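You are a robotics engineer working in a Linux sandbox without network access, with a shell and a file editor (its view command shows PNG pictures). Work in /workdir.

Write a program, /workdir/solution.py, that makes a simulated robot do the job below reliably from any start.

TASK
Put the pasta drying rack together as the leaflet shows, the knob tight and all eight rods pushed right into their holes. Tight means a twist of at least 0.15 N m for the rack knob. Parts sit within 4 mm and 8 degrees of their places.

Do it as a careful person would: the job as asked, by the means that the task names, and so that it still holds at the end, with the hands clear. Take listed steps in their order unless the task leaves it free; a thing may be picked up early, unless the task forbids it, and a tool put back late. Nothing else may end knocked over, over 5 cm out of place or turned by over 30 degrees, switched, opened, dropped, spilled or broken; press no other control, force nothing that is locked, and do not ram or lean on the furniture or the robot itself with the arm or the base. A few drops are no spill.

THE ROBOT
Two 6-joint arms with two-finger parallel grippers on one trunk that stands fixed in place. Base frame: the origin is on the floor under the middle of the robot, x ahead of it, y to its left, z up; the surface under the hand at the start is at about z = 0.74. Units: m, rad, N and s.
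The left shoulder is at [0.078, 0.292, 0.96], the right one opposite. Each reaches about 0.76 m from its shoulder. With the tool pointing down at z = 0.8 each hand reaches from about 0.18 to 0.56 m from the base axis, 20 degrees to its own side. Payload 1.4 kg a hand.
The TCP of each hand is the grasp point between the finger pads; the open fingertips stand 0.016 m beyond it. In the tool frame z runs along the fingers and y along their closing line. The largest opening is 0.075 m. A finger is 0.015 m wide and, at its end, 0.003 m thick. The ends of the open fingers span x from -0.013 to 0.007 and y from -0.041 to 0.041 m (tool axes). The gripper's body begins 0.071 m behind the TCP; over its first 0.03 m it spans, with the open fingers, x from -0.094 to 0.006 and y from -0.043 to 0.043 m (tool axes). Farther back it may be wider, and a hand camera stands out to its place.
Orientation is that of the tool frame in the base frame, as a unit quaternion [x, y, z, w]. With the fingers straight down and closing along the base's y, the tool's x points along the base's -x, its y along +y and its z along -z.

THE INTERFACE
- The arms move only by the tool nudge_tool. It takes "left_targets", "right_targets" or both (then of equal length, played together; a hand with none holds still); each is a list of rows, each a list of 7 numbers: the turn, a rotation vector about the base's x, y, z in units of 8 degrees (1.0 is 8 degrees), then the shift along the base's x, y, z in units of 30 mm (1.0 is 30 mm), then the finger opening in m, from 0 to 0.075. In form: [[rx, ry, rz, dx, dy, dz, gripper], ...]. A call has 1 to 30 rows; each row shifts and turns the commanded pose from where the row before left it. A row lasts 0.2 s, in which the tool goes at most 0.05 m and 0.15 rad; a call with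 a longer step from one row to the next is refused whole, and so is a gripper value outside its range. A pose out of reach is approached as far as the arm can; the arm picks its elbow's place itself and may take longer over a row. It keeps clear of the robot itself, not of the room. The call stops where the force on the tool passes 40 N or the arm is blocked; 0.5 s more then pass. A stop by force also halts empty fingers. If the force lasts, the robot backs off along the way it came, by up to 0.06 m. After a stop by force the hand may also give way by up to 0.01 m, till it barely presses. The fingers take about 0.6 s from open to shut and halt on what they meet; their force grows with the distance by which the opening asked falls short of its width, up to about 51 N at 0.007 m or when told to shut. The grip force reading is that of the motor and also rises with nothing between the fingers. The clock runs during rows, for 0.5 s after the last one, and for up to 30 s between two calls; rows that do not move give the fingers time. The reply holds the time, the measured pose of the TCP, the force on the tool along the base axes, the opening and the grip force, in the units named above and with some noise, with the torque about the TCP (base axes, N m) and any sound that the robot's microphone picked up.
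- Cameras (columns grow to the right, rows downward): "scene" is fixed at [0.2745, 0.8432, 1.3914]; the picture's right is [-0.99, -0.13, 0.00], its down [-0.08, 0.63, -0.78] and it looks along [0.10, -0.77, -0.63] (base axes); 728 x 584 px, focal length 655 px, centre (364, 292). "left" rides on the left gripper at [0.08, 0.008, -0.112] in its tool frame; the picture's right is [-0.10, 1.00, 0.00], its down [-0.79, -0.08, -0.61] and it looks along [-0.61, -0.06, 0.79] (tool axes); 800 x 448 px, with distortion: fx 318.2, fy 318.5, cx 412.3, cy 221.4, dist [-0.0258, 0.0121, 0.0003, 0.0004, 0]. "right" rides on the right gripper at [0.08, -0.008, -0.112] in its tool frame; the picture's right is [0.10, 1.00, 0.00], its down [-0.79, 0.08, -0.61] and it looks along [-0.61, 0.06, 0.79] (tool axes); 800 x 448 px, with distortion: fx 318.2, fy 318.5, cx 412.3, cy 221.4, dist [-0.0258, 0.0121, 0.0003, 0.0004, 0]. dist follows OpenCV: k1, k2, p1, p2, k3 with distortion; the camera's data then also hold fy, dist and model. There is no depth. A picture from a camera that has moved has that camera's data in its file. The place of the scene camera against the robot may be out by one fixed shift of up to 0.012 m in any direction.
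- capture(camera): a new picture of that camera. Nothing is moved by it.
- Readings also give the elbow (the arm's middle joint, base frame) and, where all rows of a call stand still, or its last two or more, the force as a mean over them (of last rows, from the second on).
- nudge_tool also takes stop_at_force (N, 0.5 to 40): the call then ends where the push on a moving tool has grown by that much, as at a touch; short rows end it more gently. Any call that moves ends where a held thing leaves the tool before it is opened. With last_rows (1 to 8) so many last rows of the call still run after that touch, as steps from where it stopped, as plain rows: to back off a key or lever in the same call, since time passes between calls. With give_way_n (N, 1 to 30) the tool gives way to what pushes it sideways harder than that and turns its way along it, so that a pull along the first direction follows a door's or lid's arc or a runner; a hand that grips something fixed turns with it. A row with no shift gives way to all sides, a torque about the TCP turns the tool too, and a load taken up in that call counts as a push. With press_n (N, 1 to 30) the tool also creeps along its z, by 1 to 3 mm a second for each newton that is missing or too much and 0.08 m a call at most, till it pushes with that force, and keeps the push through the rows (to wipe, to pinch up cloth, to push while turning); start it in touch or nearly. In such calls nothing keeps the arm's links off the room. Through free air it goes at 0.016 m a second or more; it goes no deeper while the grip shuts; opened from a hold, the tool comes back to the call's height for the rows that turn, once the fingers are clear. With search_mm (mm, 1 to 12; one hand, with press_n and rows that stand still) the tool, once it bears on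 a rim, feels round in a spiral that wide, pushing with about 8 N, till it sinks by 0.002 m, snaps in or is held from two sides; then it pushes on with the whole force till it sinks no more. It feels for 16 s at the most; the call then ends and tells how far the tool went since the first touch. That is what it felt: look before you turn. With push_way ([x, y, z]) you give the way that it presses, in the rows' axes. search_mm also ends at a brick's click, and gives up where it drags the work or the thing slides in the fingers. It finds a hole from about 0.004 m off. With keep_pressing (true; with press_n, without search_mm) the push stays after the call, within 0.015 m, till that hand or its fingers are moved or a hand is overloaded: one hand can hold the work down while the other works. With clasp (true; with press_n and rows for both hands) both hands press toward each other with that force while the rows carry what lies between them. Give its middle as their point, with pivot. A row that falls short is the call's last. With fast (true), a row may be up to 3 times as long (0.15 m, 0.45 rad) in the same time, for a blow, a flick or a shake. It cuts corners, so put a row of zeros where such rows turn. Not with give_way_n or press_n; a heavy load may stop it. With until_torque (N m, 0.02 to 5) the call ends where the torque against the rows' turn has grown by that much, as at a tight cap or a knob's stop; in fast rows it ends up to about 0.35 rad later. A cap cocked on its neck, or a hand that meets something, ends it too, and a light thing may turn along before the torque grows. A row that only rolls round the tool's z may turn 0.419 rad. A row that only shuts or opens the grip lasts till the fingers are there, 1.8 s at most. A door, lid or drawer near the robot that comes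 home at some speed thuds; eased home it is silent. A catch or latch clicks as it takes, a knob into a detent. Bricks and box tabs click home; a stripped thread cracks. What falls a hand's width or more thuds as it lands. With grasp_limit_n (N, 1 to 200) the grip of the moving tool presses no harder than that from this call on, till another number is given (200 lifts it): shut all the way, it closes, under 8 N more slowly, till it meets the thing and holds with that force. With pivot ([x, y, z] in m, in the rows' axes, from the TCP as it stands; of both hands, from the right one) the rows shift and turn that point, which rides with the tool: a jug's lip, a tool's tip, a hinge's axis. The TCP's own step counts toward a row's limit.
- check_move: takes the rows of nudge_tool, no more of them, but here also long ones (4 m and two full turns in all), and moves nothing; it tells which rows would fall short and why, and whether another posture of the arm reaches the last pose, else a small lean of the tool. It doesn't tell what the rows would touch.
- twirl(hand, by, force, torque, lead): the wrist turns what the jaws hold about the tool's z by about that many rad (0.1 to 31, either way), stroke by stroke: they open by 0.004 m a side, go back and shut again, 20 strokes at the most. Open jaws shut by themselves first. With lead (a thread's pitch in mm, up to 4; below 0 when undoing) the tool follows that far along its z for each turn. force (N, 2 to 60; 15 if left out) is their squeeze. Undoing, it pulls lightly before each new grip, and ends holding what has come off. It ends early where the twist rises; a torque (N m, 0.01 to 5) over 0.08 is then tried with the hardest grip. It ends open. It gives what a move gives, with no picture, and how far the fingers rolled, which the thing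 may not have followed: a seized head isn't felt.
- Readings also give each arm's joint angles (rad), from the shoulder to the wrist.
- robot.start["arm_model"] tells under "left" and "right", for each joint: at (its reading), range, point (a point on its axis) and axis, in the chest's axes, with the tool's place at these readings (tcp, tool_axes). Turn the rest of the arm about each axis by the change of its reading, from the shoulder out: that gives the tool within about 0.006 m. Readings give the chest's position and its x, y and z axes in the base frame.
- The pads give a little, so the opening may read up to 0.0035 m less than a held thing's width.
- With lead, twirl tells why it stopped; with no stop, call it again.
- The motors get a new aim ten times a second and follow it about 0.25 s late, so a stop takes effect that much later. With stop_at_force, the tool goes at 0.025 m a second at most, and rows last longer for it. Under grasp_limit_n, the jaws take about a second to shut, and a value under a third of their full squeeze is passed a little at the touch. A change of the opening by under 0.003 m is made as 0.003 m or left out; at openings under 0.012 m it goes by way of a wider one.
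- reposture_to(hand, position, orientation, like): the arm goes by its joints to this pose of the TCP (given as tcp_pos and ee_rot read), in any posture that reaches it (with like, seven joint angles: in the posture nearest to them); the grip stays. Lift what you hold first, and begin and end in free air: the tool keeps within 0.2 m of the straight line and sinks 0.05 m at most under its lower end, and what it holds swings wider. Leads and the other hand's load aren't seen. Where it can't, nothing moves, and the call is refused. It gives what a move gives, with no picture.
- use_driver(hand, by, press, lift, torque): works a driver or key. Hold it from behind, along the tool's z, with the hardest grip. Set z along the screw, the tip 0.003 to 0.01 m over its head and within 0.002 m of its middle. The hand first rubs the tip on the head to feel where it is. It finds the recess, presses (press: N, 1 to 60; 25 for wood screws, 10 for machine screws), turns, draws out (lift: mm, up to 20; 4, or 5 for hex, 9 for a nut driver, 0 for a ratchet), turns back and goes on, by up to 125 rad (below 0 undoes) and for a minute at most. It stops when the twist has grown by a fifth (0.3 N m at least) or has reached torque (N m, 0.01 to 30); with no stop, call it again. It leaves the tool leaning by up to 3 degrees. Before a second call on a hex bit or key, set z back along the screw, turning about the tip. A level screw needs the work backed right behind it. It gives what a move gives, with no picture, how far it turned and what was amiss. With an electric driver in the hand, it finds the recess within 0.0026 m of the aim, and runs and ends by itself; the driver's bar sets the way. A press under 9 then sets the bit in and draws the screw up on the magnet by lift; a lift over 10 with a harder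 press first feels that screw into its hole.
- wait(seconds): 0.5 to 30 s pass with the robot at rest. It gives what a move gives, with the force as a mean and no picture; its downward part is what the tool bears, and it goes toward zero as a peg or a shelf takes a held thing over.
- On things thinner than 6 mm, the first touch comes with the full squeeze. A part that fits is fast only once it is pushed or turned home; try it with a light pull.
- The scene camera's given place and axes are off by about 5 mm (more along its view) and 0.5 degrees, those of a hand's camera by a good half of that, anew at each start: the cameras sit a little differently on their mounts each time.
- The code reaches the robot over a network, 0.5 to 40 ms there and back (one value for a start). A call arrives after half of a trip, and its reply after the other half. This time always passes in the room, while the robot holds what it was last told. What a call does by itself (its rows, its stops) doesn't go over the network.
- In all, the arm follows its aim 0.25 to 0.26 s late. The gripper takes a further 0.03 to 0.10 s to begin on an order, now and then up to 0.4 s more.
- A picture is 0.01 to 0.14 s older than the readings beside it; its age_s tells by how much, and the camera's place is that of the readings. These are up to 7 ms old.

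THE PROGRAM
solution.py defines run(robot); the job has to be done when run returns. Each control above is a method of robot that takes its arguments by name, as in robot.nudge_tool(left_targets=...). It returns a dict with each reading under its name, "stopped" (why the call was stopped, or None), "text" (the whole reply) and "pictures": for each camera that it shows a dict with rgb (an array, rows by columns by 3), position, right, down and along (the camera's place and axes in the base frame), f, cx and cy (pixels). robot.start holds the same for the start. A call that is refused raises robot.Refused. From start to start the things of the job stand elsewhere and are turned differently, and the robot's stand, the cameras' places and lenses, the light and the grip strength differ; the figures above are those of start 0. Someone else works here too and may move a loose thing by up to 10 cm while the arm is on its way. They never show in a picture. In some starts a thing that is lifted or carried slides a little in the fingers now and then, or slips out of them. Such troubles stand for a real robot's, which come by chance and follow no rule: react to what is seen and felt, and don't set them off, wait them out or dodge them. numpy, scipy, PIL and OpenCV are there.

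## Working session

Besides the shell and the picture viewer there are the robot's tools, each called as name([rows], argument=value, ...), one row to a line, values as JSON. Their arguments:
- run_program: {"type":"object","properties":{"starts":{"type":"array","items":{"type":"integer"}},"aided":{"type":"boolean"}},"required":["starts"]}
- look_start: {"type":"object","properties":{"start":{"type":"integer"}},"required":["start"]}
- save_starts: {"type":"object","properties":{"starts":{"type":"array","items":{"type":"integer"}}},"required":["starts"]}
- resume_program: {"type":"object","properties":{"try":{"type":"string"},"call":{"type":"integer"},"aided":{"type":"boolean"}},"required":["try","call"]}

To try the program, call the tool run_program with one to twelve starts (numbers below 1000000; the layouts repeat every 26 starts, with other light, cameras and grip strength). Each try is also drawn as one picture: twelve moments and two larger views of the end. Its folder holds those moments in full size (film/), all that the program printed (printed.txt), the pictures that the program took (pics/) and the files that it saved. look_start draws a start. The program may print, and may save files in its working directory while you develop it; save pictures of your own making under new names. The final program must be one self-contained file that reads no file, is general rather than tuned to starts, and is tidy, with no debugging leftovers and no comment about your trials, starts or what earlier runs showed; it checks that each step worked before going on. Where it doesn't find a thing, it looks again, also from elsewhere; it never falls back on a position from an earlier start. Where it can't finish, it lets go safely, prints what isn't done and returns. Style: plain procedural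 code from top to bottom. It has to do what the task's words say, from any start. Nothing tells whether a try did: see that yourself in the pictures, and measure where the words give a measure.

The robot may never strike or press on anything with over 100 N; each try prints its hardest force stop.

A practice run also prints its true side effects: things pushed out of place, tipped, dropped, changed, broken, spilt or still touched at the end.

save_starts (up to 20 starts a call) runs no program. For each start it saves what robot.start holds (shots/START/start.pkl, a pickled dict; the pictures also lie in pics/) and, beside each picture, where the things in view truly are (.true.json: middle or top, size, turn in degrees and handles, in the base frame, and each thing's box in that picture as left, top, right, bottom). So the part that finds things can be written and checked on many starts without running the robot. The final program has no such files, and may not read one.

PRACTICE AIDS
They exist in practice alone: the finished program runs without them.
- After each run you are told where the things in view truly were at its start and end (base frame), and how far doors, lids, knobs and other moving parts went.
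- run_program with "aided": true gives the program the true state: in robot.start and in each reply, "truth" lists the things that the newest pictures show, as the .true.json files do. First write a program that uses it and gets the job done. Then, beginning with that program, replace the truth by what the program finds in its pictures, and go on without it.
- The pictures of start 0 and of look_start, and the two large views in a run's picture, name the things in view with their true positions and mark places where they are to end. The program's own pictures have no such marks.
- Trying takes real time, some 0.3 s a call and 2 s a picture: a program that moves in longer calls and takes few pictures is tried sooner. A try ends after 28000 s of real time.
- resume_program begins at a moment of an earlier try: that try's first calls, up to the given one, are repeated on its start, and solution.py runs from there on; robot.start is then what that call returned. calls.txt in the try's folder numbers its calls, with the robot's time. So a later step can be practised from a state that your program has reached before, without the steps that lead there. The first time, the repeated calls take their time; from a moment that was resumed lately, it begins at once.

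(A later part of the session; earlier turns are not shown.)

run_program(starts=[7,9,13,15,19,20,31,33,45,46,47,39], aided=true)

```text
start 7: the program ran to its end; ended at 64 s after 38 calls; force stops 0; side effects: none; picture: runs/044_start7/film.png
truly, at the start (base frame, m): lower foot bar middle [0.572, 0.023, 0.754], turned 2.0 degrees; upper foot bar middle [0.478, 0.137, 0.754], turned 1.0 degrees; rack post middle [0.403, 0.233, 0.753], turned -104.0 degrees; red hub middle [0.616, -0.122, 0.752], turned -57.0 degrees; white spacer middle [0.387, -0.095, 0.757], turned 171.0 degrees; green hub middle [0.753, -0.257, 0.752], turned -123.0 degrees; drying rod middle [0.361, 0.394, 0.759], turned -103.0 degrees; drying rod middle [0.402, 0.385, 0.759], turned -103.0 degrees; drying rod middle [0.444, 0.376, 0.759], turned -103.0 degrees; drying rod middle [0.485, 0.366, 0.759], turned -103.0 degrees; drying rod middle [0.433, -0.31, 0.759], turned -87.0 degrees; drying rod middle [0.475, -0.308, 0.759], turned -87.0 degrees; drying rod middle [0.518, -0.306, 0.759], turned -87.0 degrees; drying rod middle [0.56, -0.305, 0.759], turned -87.0 degrees; rack knob middle [0.634, -0.224, 0.756], turned -101.0 degrees; rod rest middle [0.497, -0.307, 0.75], turned -87.0 degrees
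truly, at the end (base frame, m): lower foot bar middle [0.42, 0.006, 0.754], turned 45.0 degrees; upper foot bar middle [0.478, 0.137, 0.754], turned 1.0 degrees; rack post middle [0.403, 0.233, 0.753], turned -104.0 degrees; red hub middle [0.616, -0.122, 0.752], turned -57.0 degrees; white spacer middle [0.387, -0.095, 0.757], turned 171.0 degrees; green hub middle [0.669, -0.3, 0.752], turned -120.0 degrees; drying rod middle [0.361, 0.394, 0.759], turned -103.0 degrees; drying rod middle [0.402, 0.385, 0.759], turned -103.0 degrees; drying rod middle [0.444, 0.376, 0.759], turned -103.0 degrees; drying rod middle [0.485, 0.366, 0.759], turned -103.0 degrees; drying rod middle [0.433, -0.31, 0.759], turned -87.0 degrees; drying rod middle [0.475, -0.308, 0.759], turned -87.0 degrees; drying rod middle [0.518, -0.306, 0.759], turned -87.0 degrees; drying rod middle [0.56, -0.305, 0.759], turned -87.0 degrees; rack knob middle [0.634, -0.224, 0.756], turned -101.0 degrees; rod rest middle [0.423, 0.38, 0.75], turned -103.0 degrees

start 9: the program ran to its end; ended at 85 s after 53 calls; force stops 0; side effects: none; picture: runs/044_start9/film.png
truly, at the start (base frame, m): lower foot bar middle [0.37, -0.069, 0.754], turned 95.0 degrees; upper foot bar middle [0.5, -0.058, 0.754], turned -81.0 degrees; rack post middle [0.462, 0.11, 0.753], turned -91.0 degrees; red hub middle [0.395, -0.318, 0.752], turned -85.0 degrees; white spacer middle [0.703, -0.057, 0.757], turned 160.0 degrees; green hub middle [0.626, -0.214, 0.752], turned -157.0 degrees; drying rod middle [0.468, 0.246, 0.759], turned -70.0 degrees; drying rod middle [0.507, 0.26, 0.759], turned -70.0 degrees; drying rod middle [0.548, 0.274, 0.759], turned -70.0 degrees; drying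 rod middle [0.587, 0.288, 0.759], turned -70.0 degrees; drying rod middle [0.409, -0.513, 0.759], turned -56.0 degrees; drying rod middle [0.444, -0.489, 0.759], turned -56.0 degrees; drying rod middle [0.48, -0.465, 0.759], turned -56.0 degrees; drying rod middle [0.514, -0.442, 0.759], turned -56.0 degrees; rack knob middle [0.644, -0.321, 0.756], turned 136.0 degrees; rod rest middle [0.527, 0.267, 0.75], turned -70.0 degrees
truly, at the end (base frame, m): lower foot bar middle [0.432, -0.013, 0.754], turned 45.0 degrees; upper foot bar middle [0.517, -0.262, 0.754], turned 122.0 degrees; rack post middle [0.462, 0.11, 0.753], turned -91.0 degrees; red hub middle [0.395, -0.318, 0.752], turned -85.0 degrees; white spacer middle [0.649, -0.066, 0.754], turned -75.0 degrees; green hub middle [0.626, -0.214, 0.752], turned -157.0 degrees; drying rod middle [0.468, 0.246, 0.759], turned -70.0 degrees; drying rod middle [0.507, 0.26, 0.759], turned -70.0 degrees; drying rod middle [0.548, 0.274, 0.759], turned -70.0 degrees; drying rod middle [0.587, 0.288, 0.759], turned -70.0 degrees; drying rod middle [0.409, -0.513, 0.759], turned -56.0 degrees; drying rod middle [0.444, -0.489, 0.759], turned -56.0 degrees; drying rod middle [0.48, -0.465, 0.759], turned -56.0 degrees; drying rod middle [0.514, -0.442, 0.759], turned -56.0 degrees; rack knob middle [0.644, -0.321, 0.756], turned 136.0 degrees; rod rest middle [0.527, 0.267, 0.75], turned -70.0 degrees

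start 13: the program ran to its end; ended at 87 s after 56 calls; force stops 0; side effects: none; picture: runs/044_start13/film.png
truly, at the start (base frame, m): lower foot bar middle [0.579, 0.06, 0.754], turned -106.0 degrees; upper foot bar middle [0.436, 0.053, 0.754], turned -97.0 degrees; rack post middle [0.576, 0.31, 0.753], turned -93.0 degrees; red hub middle [0.498, -0.159, 0.752], turned -91.0 degrees; white spacer middle [0.719, 0.118, 0.757], turned -144.0 degrees; green hub middle [0.699, -0.118, 0.752], turned 96.0 degrees; drying rod middle [0.453, 0.454, 0.759], turned -95.0 degrees; drying rod middle [0.495, 0.45, 0.759], turned -95.0 degrees; drying rod middle [0.538, 0.446, 0.759], turned -95.0 degrees; drying rod middle [0.58, 0.443, 0.759], turned -95.0 degrees; drying rod middle [0.426, -0.282, 0.759], turned -90.0 degrees; drying rod middle [0.468, -0.282, 0.759], turned -90.0 degrees; drying rod middle [0.511, -0.282, 0.759], turned -90.0 degrees; drying rod middle [0.553, -0.282, 0.759], turned -90.0 degrees; rack knob middle [0.692, 0.039, 0.756], turned -5.0 degrees; rod rest middle [0.489, -0.282, 0.75], turned -90.0 degrees
truly, at the end (base frame, m): lower foot bar middle [0.473, 0.002, 0.754], turned -135.0 degrees; upper foot bar middle [0.412, 0.23, 0.754], turned -69.0 degrees; rack post middle [0.576, 0.31, 0.753], turned -93.0 degrees; red hub middle [0.498, -0.159, 0.752], turned -91.0 degrees; white spacer middle [0.666, 0.137, 0.754], turned -86.0 degrees; green hub middle [0.699, -0.118, 0.752], turned 96.0 degrees; drying rod middle [0.453, 0.454, 0.759], turned -95.0 degrees; drying rod middle [0.495, 0.45, 0.759], turned -95.0 degrees; drying rod middle [0.538, 0.446, 0.759], turned -95.0 degrees; drying rod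 middle [0.58, 0.443, 0.759], turned -95.0 degrees; drying rod middle [0.426, -0.282, 0.759], turned -90.0 degrees; drying rod middle [0.468, -0.282, 0.759], turned -90.0 degrees; drying rod middle [0.511, -0.282, 0.759], turned -90.0 degrees; drying rod middle [0.553, -0.282, 0.759], turned -90.0 degrees; rack knob middle [0.692, 0.039, 0.756], turned -5.0 degrees; rod rest middle [0.489, -0.282, 0.75], turned -90.0 degrees

start 15: the program ran to its end; ended at 108 s after 77 calls; force stops 0; side effects: none; picture: runs/044_start15/film.png
truly, at the start (base frame, m): lower foot bar middle [0.605, 0.135, 0.754], turned 91.0 degrees; upper foot bar middle [0.439, 0.11, 0.754], turned 89.0 degrees; rack post middle [0.529, 0.311, 0.753], turned -90.0 degrees; red hub middle [0.61, -0.177, 0.752], turned -115.0 degrees; white spacer middle [0.691, 0.167, 0.757], turned 135.0 degrees; green hub middle [0.53, -0.039, 0.752], turned -70.0 degrees; drying rod middle [0.421, 0.469, 0.759], turned -112.0 degrees; drying rod middle [0.46, 0.454, 0.759], turned -112.0 degrees; drying rod middle [0.5, 0.438, 0.759], turned -112.0 degrees; drying rod middle [0.539, 0.422, 0.759], turned -112.0 degrees; drying rod middle [0.374, -0.213, 0.759], turned -113.0 degrees; drying rod middle [0.413, -0.229, 0.759], turned -113.0 degrees; drying rod middle [0.452, -0.246, 0.759], turned -113.0 degrees; drying rod middle [0.491, -0.262, 0.759], turned -113.0 degrees; rack knob middle [0.723, -0.114, 0.756], turned 63.0 degrees; rod rest middle [0.432, -0.237, 0.75], turned -113.0 degrees
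truly, at the end (base frame, m): lower foot bar middle [0.42, 0.007, 0.754], turned -135.0 degrees; upper foot bar middle [0.428, 0.197, 0.754], turned 157.0 degrees; rack post middle [0.529, 0.311, 0.753], turned -90.0 degrees; red hub middle [0.61, -0.177, 0.752], turned -115.0 degrees; white spacer middle [0.691, 0.167, 0.757], turned 135.0 degrees; green hub middle [0.615, -0.064, 0.752], turned -73.0 degrees; drying rod middle [0.421, 0.469, 0.759], turned -112.0 degrees; drying rod middle [0.46, 0.454, 0.759], turned -112.0 degrees; drying rod middle [0.5, 0.438, 0.759], turned -112.0 degrees; drying rod middle [0.539, 0.422, 0.759], turned -112.0 degrees; drying rod middle [0.374, -0.213, 0.759], turned -113.0 degrees; drying rod middle [0.413, -0.229, 0.759], turned -113.0 degrees; drying rod middle [0.452, -0.246, 0.759], turned -113.0 degrees; drying rod middle [0.491, -0.262, 0.759], turned -113.0 degrees; rack knob middle [0.723, -0.114, 0.756], turned 63.0 degrees; rod rest middle [0.432, -0.237, 0.75], turned -113.0 degrees

start 19: the program ran to its end; ended at 127 s after 71 calls; force stops 0; side effects: none; picture: runs/044_start19/film.png
truly, at the start (base frame, m): lower foot bar middle [0.549, -0.093, 0.754], turned 81.0 degrees; upper foot bar middle [0.451, -0.161, 0.754], turned 88.0 degrees; rack post middle [0.581, 0.138, 0.753], turned -86.0 degrees; red hub middle [0.618, -0.286, 0.752], turned 136.0 degrees; white spacer middle [0.786, -0.263, 0.757], turned 11.0 degrees; green hub middle [0.738, -0.4, 0.752], turned 8.0 degrees; drying rod middle [0.418, 0.249, 0.759], turned -73.0 degrees; drying rod middle [0.458, 0.261, 0.759], turned -73.0 degrees; drying rod middle [0.499, 0.273, 0.759], turned -73.0 degrees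; drying rod middle [0.54, 0.286, 0.759], turned -73.0 degrees; drying rod middle [0.439, -0.48, 0.759], turned -75.0 degrees; drying rod middle [0.48, -0.469, 0.759], turned -75.0 degrees; drying rod middle [0.521, -0.458, 0.759], turned -75.0 degrees; drying rod middle [0.561, -0.447, 0.759], turned -75.0 degrees; rack knob middle [0.656, -0.127, 0.756], turned 34.0 degrees; rod rest middle [0.479, 0.267, 0.75], turned -73.0 degrees
truly, at the end (base frame, m): lower foot bar middle [0.418, -0.002, 0.754], turned 45.0 degrees; upper foot bar middle [0.451, -0.161, 0.754], turned 88.0 degrees; rack post middle [0.581, 0.138, 0.753], turned -86.0 degrees; red hub middle [0.607, -0.287, 0.752], turned 140.0 degrees; white spacer middle [0.672, -0.305, 0.754], turned -178.0 degrees; green hub middle [0.647, -0.387, 0.752], turned 9.0 degrees; drying rod middle [0.418, 0.249, 0.759], turned -73.0 degrees; drying rod middle [0.458, 0.261, 0.759], turned -73.0 degrees; drying rod middle [0.499, 0.273, 0.759], turned -73.0 degrees; drying rod middle [0.54, 0.286, 0.759], turned -73.0 degrees; drying rod middle [0.439, -0.48, 0.759], turned -75.0 degrees; drying rod middle [0.48, -0.469, 0.759], turned -75.0 degrees; drying rod middle [0.521, -0.458, 0.759], turned -75.0 degrees; drying rod middle [0.561, -0.447, 0.759], turned -75.0 degrees; rack knob middle [0.656, -0.127, 0.756], turned 34.0 degrees; rod rest middle [0.479, 0.267, 0.75], turned -73.0 degrees
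[52] Setback: a move was stopped: stopped in row 4 (right hand): the held thing left the tool; the commanded pose is now the measured one

start 20: the program ran to its end; ended at 82 s after 55 calls; force stops 0; side effects: none; picture: runs/044_start20/film.png
truly, at the start (base frame, m): lower foot bar middle [0.665, -0.015, 0.754], turned 112.0 degrees; upper foot bar middle [0.462, 0.018, 0.754], turned -27.0 degrees; rack post middle [0.478, 0.21, 0.753], turned -93.0 degrees; red hub middle [0.39, -0.151, 0.752], turned 152.0 degrees; white spacer middle [0.328, -0.239, 0.757], turned -63.0 degrees; green hub middle [0.541, -0.134, 0.752], turned 30.0 degrees; drying rod middle [0.423, 0.378, 0.759], turned -115.0 degrees; drying rod middle [0.461, 0.36, 0.759], turned -115.0 degrees; drying rod middle [0.5, 0.341, 0.759], turned -115.0 degrees; drying rod middle [0.538, 0.323, 0.759], turned -115.0 degrees; drying rod middle [0.438, -0.272, 0.759], turned -127.0 degrees; drying rod middle [0.472, -0.298, 0.759], turned -127.0 degrees; drying rod middle [0.506, -0.324, 0.759], turned -127.0 degrees; drying rod middle [0.539, -0.349, 0.759], turned -127.0 degrees; rack knob middle [0.691, -0.218, 0.756], turned 159.0 degrees; rod rest middle [0.489, -0.311, 0.75], turned -127.0 degrees
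truly, at the end (base frame, m): lower foot bar middle [0.421, -0.004, 0.754], turned -135.0 degrees; upper foot bar middle [0.452, 0.15, 0.754], turned -5.0 degrees; rack post middle [0.478, 0.21, 0.753], turned -93.0 degrees; red hub middle [0.39, -0.151, 0.752], turned 152.0 degrees; white spacer middle [0.328, -0.239, 0.757], turned -63.0 degrees; green hub middle [0.541, -0.134, 0.752], turned 30.0 degrees; drying rod middle [0.423, 0.378, 0.759], turned -115.0 degrees; drying rod middle [0.461, 0.36, 0.759], turned -115.0 degrees; drying rod middle [0.5, 0.341, 0.759], turned -115.0 degrees; drying rod middle [0.538, 0.323, 0.759], turned -115.0 degrees; drying rod middle [0.438, -0.272, 0.759], turned -127.0 degrees; drying rod middle [0.472, -0.298, 0.759], turned -127.0 degrees; drying rod middle [0.506, -0.324, 0.759], turned -127.0 degrees; drying rod middle [0.539, -0.349, 0.759], turned -127.0 degrees; rack knob middle [0.691, -0.218, 0.756], turned 159.0 degrees; rod rest middle [0.489, -0.311, 0.75], turned -127.0 degrees

start 31: the program ran to its end; ended at 84 s after 56 calls; force stops 0; side effects: none; picture: runs/044_start31/film.png
truly, at the start (base frame, m): lower foot bar middle [0.491, -0.12, 0.754], turned 92.0 degrees; upper foot bar middle [0.405, -0.113, 0.754], turned -94.0 degrees; rack post middle [0.513, 0.175, 0.753], turned -101.0 degrees; red hub middle [0.573, 0.038, 0.752], turned 134.0 degrees; white spacer middle [0.571, -0.115, 0.757], turned -55.0 degrees; green hub middle [0.752, -0.314, 0.752], turned -91.0 degrees; drying rod middle [0.503, 0.368, 0.759], turned -125.0 degrees; drying rod middle [0.538, 0.343, 0.759], turned -125.0 degrees; drying rod middle [0.573, 0.319, 0.759], turned -125.0 degrees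; drying rod middle [0.607, 0.294, 0.759], turned -125.0 degrees; drying rod middle [0.366, -0.428, 0.759], turned -93.0 degrees; drying rod middle [0.407, -0.43, 0.759], turned -93.0 degrees; drying rod middle [0.45, -0.432, 0.759], turned -93.0 degrees; drying rod middle [0.492, -0.434, 0.759], turned -93.0 degrees; rack knob middle [0.554, -0.348, 0.756], turned 5.0 degrees; rod rest middle [0.429, -0.431, 0.75], turned -93.0 degrees
truly, at the end (base frame, m): lower foot bar middle [0.421, 0.004, 0.754], turned 45.0 degrees; upper foot bar middle [0.385, -0.196, 0.754], turned -109.0 degrees; rack post middle [0.513, 0.175, 0.753], turned -101.0 degrees; red hub middle [0.573, 0.038, 0.752], turned 134.0 degrees; white spacer middle [0.571, -0.115, 0.757], turned -55.0 degrees; green hub middle [0.654, -0.31, 0.752], turned -91.0 degrees; drying rod middle [0.503, 0.368, 0.759], turned -125.0 degrees; drying rod middle [0.538, 0.343, 0.759], turned -125.0 degrees; drying rod middle [0.573, 0.319, 0.759], turned -125.0 degrees; drying rod middle [0.607, 0.294, 0.759], turned -125.0 degrees; drying rod middle [0.366, -0.428, 0.759], turned -93.0 degrees; drying rod middle [0.407, -0.43, 0.759], turned -93.0 degrees; drying rod middle [0.45, -0.432, 0.759], turned -93.0 degrees; drying rod middle [0.492, -0.434, 0.759], turned -93.0 degrees; rack knob middle [0.554, -0.348, 0.756], turned 5.0 degrees; rod rest middle [0.555, 0.331, 0.75], turned -125.0 degrees

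start 33: the program ran to its end; ended at 63 s after 38 calls; force stops 0; side effects: none; picture: runs/044_start33/film.png
truly, at the start (base frame, m): lower foot bar middle [0.572, 0.023, 0.754], turned 2.0 degrees; upper foot bar middle [0.478, 0.137, 0.754], turned 1.0 degrees; rack post middle [0.403, 0.233, 0.753], turned -104.0 degrees; red hub middle [0.616, -0.122, 0.752], turned -57.0 degrees; white spacer middle [0.387, -0.095, 0.757], turned 171.0 degrees; green hub middle [0.753, -0.257, 0.752], turned -123.0 degrees; drying rod middle [0.361, 0.394, 0.759], turned -103.0 degrees; drying rod middle [0.402, 0.385, 0.759], turned -103.0 degrees; drying rod middle [0.444, 0.376, 0.759], turned -103.0 degrees; drying rod middle [0.485, 0.366, 0.759], turned -103.0 degrees; drying rod middle [0.433, -0.31, 0.759], turned -87.0 degrees; drying rod middle [0.475, -0.308, 0.759], turned -87.0 degrees; drying rod middle [0.518, -0.306, 0.759], turned -87.0 degrees; drying rod middle [0.56, -0.305, 0.759], turned -87.0 degrees; rack knob middle [0.634, -0.224, 0.756], turned -101.0 degrees; rod rest middle [0.423, 0.38, 0.75], turned -103.0 degrees
truly, at the end (base frame, m): lower foot bar middle [0.411, 0.002, 0.754], turned 45.0 degrees; upper foot bar middle [0.478, 0.137, 0.754], turned 1.0 degrees; rack post middle [0.403, 0.233, 0.753], turned -104.0 degrees; red hub middle [0.616, -0.122, 0.752], turned -57.0 degrees; white spacer middle [0.387, -0.095, 0.757], turned 171.0 degrees; green hub middle [0.671, -0.302, 0.752], turned -122.0 degrees; drying rod middle [0.361, 0.394, 0.759], turned -103.0 degrees; drying rod middle [0.402, 0.385, 0.759], turned -103.0 degrees; drying rod middle [0.444, 0.376, 0.759], turned -103.0 degrees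; drying rod middle [0.485, 0.366, 0.759], turned -103.0 degrees; drying rod middle [0.475, -0.308, 0.759], turned -87.0 degrees; drying rod middle [0.518, -0.306, 0.759], turned -87.0 degrees; drying rod middle [0.56, -0.305, 0.759], turned -87.0 degrees; rack knob middle [0.634, -0.224, 0.756], turned -101.0 degrees; rod rest middle [0.423, 0.38, 0.75], turned -103.0 degrees; rod rest middle [0.497, -0.307, 0.75], turned -87.0 degrees

start 45: the program ran to its end; ended at 76 s after 43 calls; force stops 0; side effects: none; picture: runs/044_start45/film.png
truly, at the start (base frame, m): lower foot bar middle [0.549, -0.093, 0.754], turned 81.0 degrees; upper foot bar middle [0.451, -0.161, 0.754], turned 88.0 degrees; rack post middle [0.581, 0.138, 0.753], turned -86.0 degrees; red hub middle [0.618, -0.286, 0.752], turned 136.0 degrees; white spacer middle [0.786, -0.263, 0.757], turned 11.0 degrees; green hub middle [0.738, -0.4, 0.752], turned 8.0 degrees; drying rod middle [0.418, 0.249, 0.759], turned -73.0 degrees; drying rod middle [0.458, 0.261, 0.759], turned -73.0 degrees; drying rod middle [0.499, 0.273, 0.759], turned -73.0 degrees; drying rod middle [0.54, 0.286, 0.759], turned -73.0 degrees; drying rod middle [0.439, -0.48, 0.759], turned -75.0 degrees; drying rod middle [0.48, -0.469, 0.759], turned -75.0 degrees; drying rod middle [0.521, -0.458, 0.759], turned -75.0 degrees; drying rod middle [0.561, -0.447, 0.759], turned -75.0 degrees; rack knob middle [0.656, -0.127, 0.756], turned 34.0 degrees; rod rest middle [0.479, 0.267, 0.75], turned -73.0 degrees
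truly, at the end (base frame, m): lower foot bar middle [0.422, 0.001, 0.754], turned 45.0 degrees; upper foot bar middle [0.451, -0.161, 0.754], turned 88.0 degrees; rack post middle [0.581, 0.138, 0.753], turned -86.0 degrees; red hub middle [0.618, -0.286, 0.752], turned 136.0 degrees; white spacer middle [0.849, -0.327, 0.757], turned 16.0 degrees; green hub middle [0.644, -0.384, 0.752], turned 7.0 degrees; drying rod middle [0.418, 0.249, 0.759], turned -73.0 degrees; drying rod middle [0.458, 0.261, 0.759], turned -73.0 degrees; drying rod middle [0.499, 0.273, 0.759], turned -73.0 degrees; drying rod middle [0.54, 0.286, 0.759], turned -73.0 degrees; drying rod middle [0.439, -0.48, 0.759], turned -75.0 degrees; drying rod middle [0.48, -0.469, 0.759], turned -75.0 degrees; drying rod middle [0.521, -0.458, 0.759], turned -75.0 degrees; drying rod middle [0.561, -0.447, 0.759], turned -75.0 degrees; rack knob middle [0.656, -0.127, 0.756], turned 34.0 degrees; rod rest middle [0.479, 0.267, 0.75], turned -73.0 degrees
[14] Setback: the white spacer is not where it was

start 46: the program ran to its end; ended at 80 s after 55 calls; force stops 0; side effects: none; picture: runs/044_start46/film.png
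truly, at the start (base frame, m): lower foot bar middle [0.665, -0.015, 0.754], turned 112.0 degrees; upper foot bar middle [0.462, 0.018, 0.754], turned -27.0 degrees; rack post middle [0.478, 0.21, 0.753], turned -93.0 degrees; red hub middle [0.39, -0.151, 0.752], turned 152.0 degrees; white spacer middle [0.328, -0.239, 0.757], turned -63.0 degrees; green hub middle [0.541, -0.134, 0.752], turned 30.0 degrees; drying rod middle [0.423, 0.378, 0.759], turned -115.0 degrees; drying rod middle [0.461, 0.36, 0.759], turned -115.0 degrees; drying rod middle [0.5, 0.341, 0.759], turned -115.0 degrees; drying rod middle [0.538, 0.323, 0.759], turned -115.0 degrees; drying rod middle [0.438, -0.272, 0.759], turned -127.0 degrees; drying rod middle [0.472, -0.298, 0.759], turned -127.0 degrees; drying rod middle [0.506, -0.324, 0.759], turned -127.0 degrees; drying rod middle [0.539, -0.349, 0.759], turned -127.0 degrees; rack knob middle [0.691, -0.218, 0.756], turned 159.0 degrees; rod rest middle [0.489, -0.311, 0.75], turned -127.0 degrees
truly, at the end (base frame, m): lower foot bar middle [0.422, -0.001, 0.754], turned -135.0 degrees; upper foot bar middle [0.447, 0.147, 0.754], turned -5.0 degrees; rack post middle [0.478, 0.21, 0.753], turned -93.0 degrees; red hub middle [0.39, -0.151, 0.752], turned 152.0 degrees; white spacer middle [0.328, -0.239, 0.757], turned -63.0 degrees; green hub middle [0.541, -0.134, 0.752], turned 30.0 degrees; drying rod middle [0.423, 0.378, 0.759], turned -115.0 degrees; drying rod middle [0.461, 0.36, 0.759], turned -115.0 degrees; drying rod middle [0.5, 0.341, 0.759], turned -115.0 degrees; drying rod middle [0.538, 0.323, 0.759], turned -115.0 degrees; drying rod middle [0.438, -0.272, 0.759], turned -127.0 degrees; drying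 rod middle [0.472, -0.298, 0.759], turned -127.0 degrees; drying rod middle [0.506, -0.324, 0.759], turned -127.0 degrees; drying rod middle [0.539, -0.349, 0.759], turned -127.0 degrees; rack knob middle [0.691, -0.218, 0.756], turned 159.0 degrees; rod rest middle [0.489, -0.311, 0.75], turned -127.0 degrees

start 47: the program ran to its end; ended at 75 s after 46 calls; force stops 0; side effects: none; picture: runs/044_start47/film.png
truly, at the start (base frame, m): lower foot bar middle [0.559, 0.014, 0.754], turned -90.0 degrees; upper foot bar middle [0.407, 0.003, 0.754], turned 64.0 degrees; rack post middle [0.454, 0.198, 0.753], turned -105.0 degrees; red hub middle [0.357, -0.196, 0.752], turned -24.0 degrees; white spacer middle [0.66, 0.084, 0.757], turned -107.0 degrees; green hub middle [0.7, -0.081, 0.752], turned 46.0 degrees; drying rod middle [0.473, 0.38, 0.759], turned -75.0 degrees; drying rod middle [0.513, 0.39, 0.759], turned -75.0 degrees; drying rod middle [0.555, 0.401, 0.759], turned -75.0 degrees; drying rod middle [0.595, 0.412, 0.759], turned -75.0 degrees; drying rod middle [0.465, -0.252, 0.759], turned -122.0 degrees; drying rod middle [0.501, -0.275, 0.759], turned -122.0 degrees; drying rod middle [0.537, -0.298, 0.759], turned -122.0 degrees; drying rod middle [0.572, -0.32, 0.759], turned -122.0 degrees; rack knob middle [0.674, -0.178, 0.756], turned 117.0 degrees; rod rest middle [0.519, -0.286, 0.75], turned -122.0 degrees
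truly, at the end (base frame, m): lower foot bar middle [0.417, 0.006, 0.754], turned -135.0 degrees; upper foot bar middle [0.625, 0.262, 0.754], turned -177.0 degrees; rack post middle [0.454, 0.198, 0.753], turned -105.0 degrees; red hub middle [0.357, -0.196, 0.752], turned -24.0 degrees; white spacer middle [0.66, 0.084, 0.757], turned -107.0 degrees; green hub middle [0.7, -0.081, 0.752], turned 46.0 degrees; drying rod middle [0.473, 0.38, 0.759], turned -75.0 degrees; drying rod middle [0.513, 0.39, 0.759], turned -75.0 degrees; drying rod middle [0.555, 0.401, 0.759], turned -75.0 degrees; drying rod middle [0.595, 0.412, 0.759], turned -75.0 degrees; drying rod middle [0.572, -0.32, 0.759], turned -122.0 degrees; rack knob middle [0.674, -0.178, 0.756], turned 117.0 degrees; rod rest middle [0.519, -0.286, 0.75], turned -122.0 degrees; rod rest middle [0.534, 0.396, 0.75], turned -75.0 degrees

start 39: the program ran to its end; ended at 93 s after 56 calls; force stops 0; side effects: pasta spacer on the floor; picture: runs/044_start39/film.png
truly, at the start (base frame, m): lower foot bar middle [0.579, 0.06, 0.754], turned -106.0 degrees; upper foot bar middle [0.436, 0.053, 0.754], turned -97.0 degrees; rack post middle [0.576, 0.31, 0.753], turned -93.0 degrees; red hub middle [0.498, -0.159, 0.752], turned -91.0 degrees; white spacer middle [0.719, 0.118, 0.757], turned -144.0 degrees; green hub middle [0.699, -0.118, 0.752], turned 96.0 degrees; drying rod middle [0.453, 0.454, 0.759], turned -95.0 degrees; drying rod middle [0.495, 0.45, 0.759], turned -95.0 degrees; drying rod middle [0.538, 0.446, 0.759], turned -95.0 degrees; drying rod middle [0.58, 0.443, 0.759], turned -95.0 degrees; drying rod middle [0.426, -0.282, 0.759], turned -90.0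 degrees; drying rod middle [0.468, -0.282, 0.759], turned -90.0 degrees; drying rod middle [0.511, -0.282, 0.759], turned -90.0 degrees; drying rod middle [0.553, -0.282, 0.759], turned -90.0 degrees; rack knob middle [0.692, 0.039, 0.756], turned -5.0 degrees; rod rest middle [0.489, -0.282, 0.75], turned -90.0 degrees
truly, at the end (base frame, m): lower foot bar middle [0.469, -0.003, 0.754], turned -135.0 degrees; upper foot bar middle [0.41, 0.231, 0.754], turned -69.0 degrees; rack post middle [0.576, 0.31, 0.753], turned -93.0 degrees; red hub middle [0.498, -0.159, 0.752], turned -91.0 degrees; white spacer middle [0.072, 0.593, 0.017], turned -30.0 degrees; green hub middle [0.699, -0.118, 0.752], turned 96.0 degrees; drying rod middle [0.453, 0.454, 0.759], turned -95.0 degrees; drying rod middle [0.495, 0.45, 0.759], turned -95.0 degrees; drying rod middle [0.538, 0.446, 0.759], turned -95.0 degrees; drying rod middle [0.58, 0.443, 0.759], turned -95.0 degrees; drying rod middle [0.511, -0.282, 0.759], turned -90.0 degrees; drying rod middle [0.553, -0.282, 0.759], turned -90.0 degrees; rack knob middle [0.692, 0.039, 0.756], turned -5.0 degrees; rod rest middle [0.489, -0.282, 0.75], turned -90.0 degrees; rod rest middle [0.517, 0.448, 0.75], turned -95.0 degrees
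```

```bash
cd /workdir; for s in 9 13 19 39 45; do echo == $s; sed -n '/DRAW_IN/,/DRAWN/p' runs/044_start$s/log.txt | cut -c1-250; done; tail -3 runs/044_start19/log.txt | cut -c1-100;  grep -A12 "PRINT" runs/044_start19/log.txt | cut -c1-200;  grep -A22 "PRINT" runs/044_start45/log.txt | cut -c1-200
```

```text
== 9
[27 44s|88] DRAW_IN SP right [-5.6  4.2 23.3] [-25.1 133.7 -40.2] [-0.09 -0.04 -0.  ] False
[29 50s|96]   see right SP 0.93/1.7 PO 0.93/2.0 r6 0.86/2.6 | 
[32 55s|100]   move right miss [0.9 1.1 3.1] F[-3.6, 0.1, 3.7] M-0.02 w0.0 | 
[32 55s|100] FORGET SP
[33 61s|106]   move right miss [-12.4  -2.1 -17.4] F[2.7, 1.5, -1.7] M0.01 w0.0 | 
[34 63s|108]   move right miss [-1.8 -4.3 -3.9] F[1.8, 1.1, -2.1] M-0.04 w0.0 | 
[36 65s|116]   enter SP [648.6 -59.3 754. ] [ 119.1   15.9 -119.1]
[36 65s|116]   see right SP 0.98/1.3 | 
[36 65s|116] DRAWN [{'name': 'white spacer', 'centre': [0.649, -0.066, 0.754], 'size': [0.028, 0.028, 0.034], 'yaw': -75.0, 'tilt': 90, 'foot_top_z': [0.74, 0.768]}] [648.4 -60.  754. ] [ 119.1   15.9 -119.1]
== 13
[29 44s|92] DRAW_IN SP left [-3.4  6.9 22.9] [110.1  62.1 -11.8] [-0.07  0.02 -0.  ] False
[31 48s|97]   see left SP 0.99/2.1 LO 0.98/1.6 KN 0.98/1.8 GR 0.95/1.8 | 
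[34 53s|102]   move left miss [-0.6 -1.1  1.5] F[-6.7, 1.2, 3.8] M0.00 w0.0 | 
[34 53s|102] FORGET SP
[35 57s|107]   move left miss [-10.3   2.9 -18.6] F[2.9, -1.1, -1.9] M-0.02 w0.0 | 
[36 59s|110]   move left miss [-2.4  1.3 -7. ] F[0.8, -0.8, -1.5] M-0.03 w0.0 | 
[38 61s|121]   enter SP [677.3 134.3 754. ] [ 125.2    4.5 -125.2]
[38 61s|121]   see left SP 0.92/1.2 | 
[38 61s|121] DRAWN [{'name': 'white spacer', 'centre': [0.666, 0.137, 0.754], 'size': [0.028, 0.028, 0.034], 'yaw': -86.0, 'tilt': 90, 'foot_top_z': [0.74, 0.768]}] [677.2 135.1 754. ] [ 125.2    4.5 -125.2]
== 19
[11 20s|64] DRAW_IN SP right [-8.5  2.3 21.9] [92.  82.5 23.3] [-0.1  -0.01 -0.  ] False
[14 32s|72]   see right SP 0.98/8.2 RE 0.91/6.5 GR 0.97/7.3 | 
[18 38s|78]   move right miss [ 3.8 -1.5  5.4] F[-9.8, -1.3, 5.3] M0.03 w0.0 | 
[18 38s|78] FORGET SP
[19 44s|85]   move right miss [-11.1   0.9 -21.8] F[3.3, 1.1, -1.2] M0.03 w0.0 | 
[20 46s|88]   move right miss [ -5.2   1.9 -10.2] F[1.1, 0.6, -1.2] M-0.02 w0.0 | 
[22 48s|94]   enter SP [ 751.1 -263.4  754. ] [-1.7 90.   1.7]
[22 48s|94]   see right SP 0.97/1.8 | 
[22 48s|94] DRAWN [{'name': 'white spacer', 'centre': [0.757, -0.266, 0.754], 'size': [0.028, 0.028, 0.034], 'yaw': 176.0, 'tilt': 90, 'foot_top_z': [0.74, 0.768]}] [ 752.7 -264.2  754. ] [-1.9 90.   1.9]
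[23 48s|99] DRAW_IN SP right [-18.9  11.   16.5] [-36.9  16.  -71.2] [-0.09 -0.05 -0.  ] False
[25 57s|108]   see right SP 0.99/2.1 RE 0.94/1.5 KN 0.91/1.1 | 
[28 62s|113]   move right miss [ 1.  -0.   1.8] F[-6.2, 0.0, 4.2] M0.01 w0.0 | 
[28 62s|113] FORGET SP
[29 67s|118]   move right miss [3.1 6.6 3.1] F[3.3, 1.2, -0.1] M-0.01 w0.0 | 
[30 69s|120]   move right miss [-3.5 -0.1 -7. ] F[0.7, 0.1, -1.8] M-0.01 w0.0 | 
[32 71s|132]   enter SP [ 664.2 -302.   754. ] [ 127.1    0.4 -127.1]
[32 71s|132]   see right SP 0.96/0.1 | 
[32 71s|132] DRAWN [{'name': 'white spacer', 'centre': [0.672, -0.305, 0.754], 'size': [0.028, 0.028, 0.034], 'yaw': -178.0, 'tilt': 90, 'foot_top_z': [0.74, 0.768]}] [ 664.1 -302.   754. ] [ 127.1    0.4 -127.1]
[33 71s|137] DRAW_IN GR right [-6.2  3.3 18.4] [88.8 95.2  7.4] [-0.1   0.01 -0.  ] False
[35 80s|143]   see right GR 0.98/0.8 r1 0.86/0.9 r2 0.69/0.8 | 
[38 85s|148]   move right miss [ 2.4 -0.3  7.5] F[-4.2, 0.2, 4.3] M-0.01 w0.0 | 
[38 85s|148] FORGET GR
[39 90s|155]   move right miss [ 6.1 -1.2  6.1] F[3.9, -0.2, 0.1] M0.00 w0.0 | 
[40 92s|157]   move right miss [-2.6 -0.8 -4.9] F[1.3, -0.1, -1.2] M-0.01 w0.0 | 
[42 94s|161]   enter GR [ 638.5 -384.9  752. ] [0. 0. 9.]
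[42 94s|161]   see right GR 0.96/0.3 | 
[42 94s|161] DRAWN [{'name': 'green hub', 'centre': [0.647, -0.387, 0.752], 'size': [0.059, 0.059, 0.024], 'yaw': 9.0, 'tilt': 0, 'foot_top_z': [0.74, 0.764]}] [ 638.2 -384.6  752. ] [-0.  -0.   9.1]
== 39
[29 46s|96] DRAW_IN SP left [-4.6  5.2 23.5] [ 24.2 134.1 -41. ] [-0.07  0.02 -0.  ] False
[31 51s|102]   see left SP 0.99/5.8 PO 0.86/5.6 KN 0.98/5.6 | 
[34 56s|106]   move left miss [ 1.2 -0.2 -0.6] F[-5.7, 0.9, 2.5] M0.00 w0.0 | 
[34 56s|106] FORGET SP
[35 60s|111]   move left miss [ 3.2 -2.6  2. ] F[3.6, -0.8, -0.3] M0.00 w0.0 | 
[36 62s|112]   move left miss [-4.2 -0.5 -7.6] F[-0.8, 0.1, -0.9] M-0.03 w0.0 | 
[38 64s|118] DRAWN [{'name': 'white spacer', 'centre': [0.611, 0.145, 0.825], 'size': [0.028, 0.028, 0.034], 'yaw': -148.0, 'tilt': 36, 'foot_top_z': [0.799, 0.85]}] False
== 45
[11 24s|72] DRAW_IN SP right [ 0.2  8.8 21.9] [ 12.6 144.1 -76.7] [-0.1 -0.  -0. ] False
[14 34s|79]   see right SP 0.01/2.1 RE 0.93/1.4 KN 0.95/1.5 | 
[14 34s|79] FORGET SP
[14 34s|79] DRAWN [{'name': 'white spacer', 'centre': [0.836, -0.313, 0.757], 'size': [0.028, 0.028, 0.034], 'yaw': 16.0, 'tilt': 0, 'foot_top_z': [0.74, 0.774]}] False
[17 34s|90] DRAW_IN GR right [-7.7  0.6 17.8] [-57.6 114.5 -25.8] [-0.1   0.01 -0.  ] False
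[19 39s|95]   see right GR 0.92/2.3 RE 0.90/1.2 SP 0.67/2.2 KN 0.97/0.9 | 
[22 44s|99]   move right miss [ 1.5 -0.3  4.6] F[-4.9, 0.0, 4.4] M0.06 w0.0 | 
[22 44s|99] FORGET GR
[23 50s|105]   move right miss [ 5.7 -0.2  5.3] F[3.4, -0.5, 1.3] M-0.06 w0.0 | 
[24 51s|107]   move right miss [-2.   0.2 -3.2] F[2.1, -0.1, -2.4] M0.03 w0.0 | 
[26 53s|110]   enter GR [ 642.4 -387.1  752. ] [0.  0.  6.8]
[26 53s|110]   see right GR 0.92/0.7 | 
[26 53s|110] DRAWN [{'name': 'green hub', 'centre': [0.644, -0.384, 0.752], 'size': [0.059, 0.059, 0.024], 'yaw': 7.0, 'tilt': 0, 'foot_top_z': [0.74, 0.764]}] [ 642.6 -387.   752. ] [-0.   0.   6.9]
[69 126s|213]   enter LO [410.  -0. 754.] [ 0.  0. 45.]
[70 126s|214]   see right LO 0.96/1.4 UP 0.97/0.6 KN 0.93/0.8 PO 0.92/0.9 | 
[70 126s|214] JOIN_RACK LO
[52 109s|181] PRINT Setback: a move was stopped: stopped in row 4 (right hand): the held thing left the tool; the commanded pose is now the measured one
[52 109s|181] AT follow < follow < travel < carry < set_down < lay_lower_bar < next_step < next_step < next_step < work
[52 109s|181] GET_CLEAR
[52 109s|181] FORGET LO
[53 109s|182]   see left UP 0.94/5.2 PO 0.88/3.5 KN 0.96/4.6 r5 0.85/3.3 r6 0.84/3.3 r7 0.81/3.3 r8 0.77/3.4 | 
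[53 109s|183]   enter LO [519.4 -85.1 754. ] [ 0.   0.  75.6]
[53 109s|183]   see left LO 0.94/2.1 | 
[54 109s|186]   see right LO 0.91/1.5 UP 0.98/1.2 PO 0.91/1.6 KN 0.91/1.9 r7 0.90/1.1 r8 0.92/1.0 | 
[54 109s|186] STEP
[55 109s|188]   see scene LO 0.91/0.1 UP 0.91/0.1 PO 0.95/0.0 RE 0.88/0.1 SP 0.95/0.2 GR 0.95/0.1 KN 0.96/0.0 r1 0.90/0.1 r5 0.90/0.1 r6 0.90/0.1 r7 0.92/0.1 r8 0.92/0.1 | 
[55 109s|188] PICK LO 
[55 109s|188] TAKE_HOLD right LO [-42.    0.    6.4] [  0. 152.   0.]
[57 112s|191]   see right LO 0.95/0.9 UP 0.97/0.7 KN 0.98/1.1 PO 0.90/1.0 | 
[14 34s|79] PRINT Setback: the white spacer is not where it was
[14 34s|79] AT confirm < reach_for < draw_in < draw_in < make_way < next_step < next_step < next_step < work
[14 34s|79] GET_CLEAR
[15 34s|83]   see left LO 0.95/7.9 UP 0.95/8.6 PO 0.89/6.4 KN 0.97/8.1 r5 0.84/5.9 r6 0.82/5.7 r7 0.80/5.8 r8 0.80/5.7 | 
[15 34s|84]   enter SP [ 853. -334.  757.] [  0.    0.  105.9]
[15 34s|85]   see left SP 0.93/4.3 | 
[16 34s|87]   see right RE 0.95/0.1 SP 0.64/3.8 KN 0.95/0.2 | 
[16 34s|87] STEP
[17 34s|90]   see scene PO 0.95/0.5 RE 0.89/0.4 SP 0.93/0.4 KN 0.95/0.4 r1 0.84/0.3 r2 0.86/0.4 r3 0.91/0.3 r4 0.89/0.3 r5 0.89/0.6 r6 0.91/0.6 r7 0.87/0.6 r8 0.83/0.6 | 
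[17 34s|90] MAKE_WAY GR
[17 34s|90] DRAWING lean 54 tilt -38 [ 736.5 -400.8  752. ] [-0.  -0.   8.1]
[17 34s|90] DRAW_IN GR right [-7.7  0.6 17.8] [-57.6 114.5 -25.8] [-0.1   0.01 -0.  ] False
[19 39s|95]   see right GR 0.92/2.3 RE 0.90/1.2 SP 0.67/2.2 KN 0.97/0.9 | 
[22 44s|99]   move right miss [ 1.5 -0.3  4.6] F[-4.9, 0.0, 4.4] M0.06 w0.0 | 
[22 44s|99] FORGET GR
[23 50s|105]   move right miss [ 5.7 -0.2  5.3] F[3.4, -0.5, 1.3] M-0.06 w0.0 | 
[24 51s|107]   move right miss [-2.   0.2 -3.2] F[2.1, -0.1, -2.4] M0.03 w0.0 | 
[26 53s|110]   enter GR [ 642.4 -387.1  752. ] [0.  0.  6.8]
[26 53s|110]   see right GR 0.92/0.7 | 
[26 53s|110] DRAWN [{'name': 'green hub', 'centre': [0.644, -0.384, 0.752], 'size': [0.059, 0.059, 0.024], 'yaw': 7.0, 'tilt': 0, 'foot_top_z': [0.74, 0.764]}] [ 642.6 -387.   752. ] [-0.   0.   6.9]
[26 53s|110] STEP
[27 53s|112]   see scene PO 0.96/0.3 RE 0.90/0.2 SP 0.96/0.3 GR 0.91/0.5 KN 0.95/0.2 r1 0.90/0.2 r2 0.81/0.2 r3 0.91/0.2 r4 0.88/0.2 r5 0.89/0.4 r6 0.92/0.4 r7 0.86/0.4 r8 0.79/0.4 | 
[27 53s|112] PICK LO 
```

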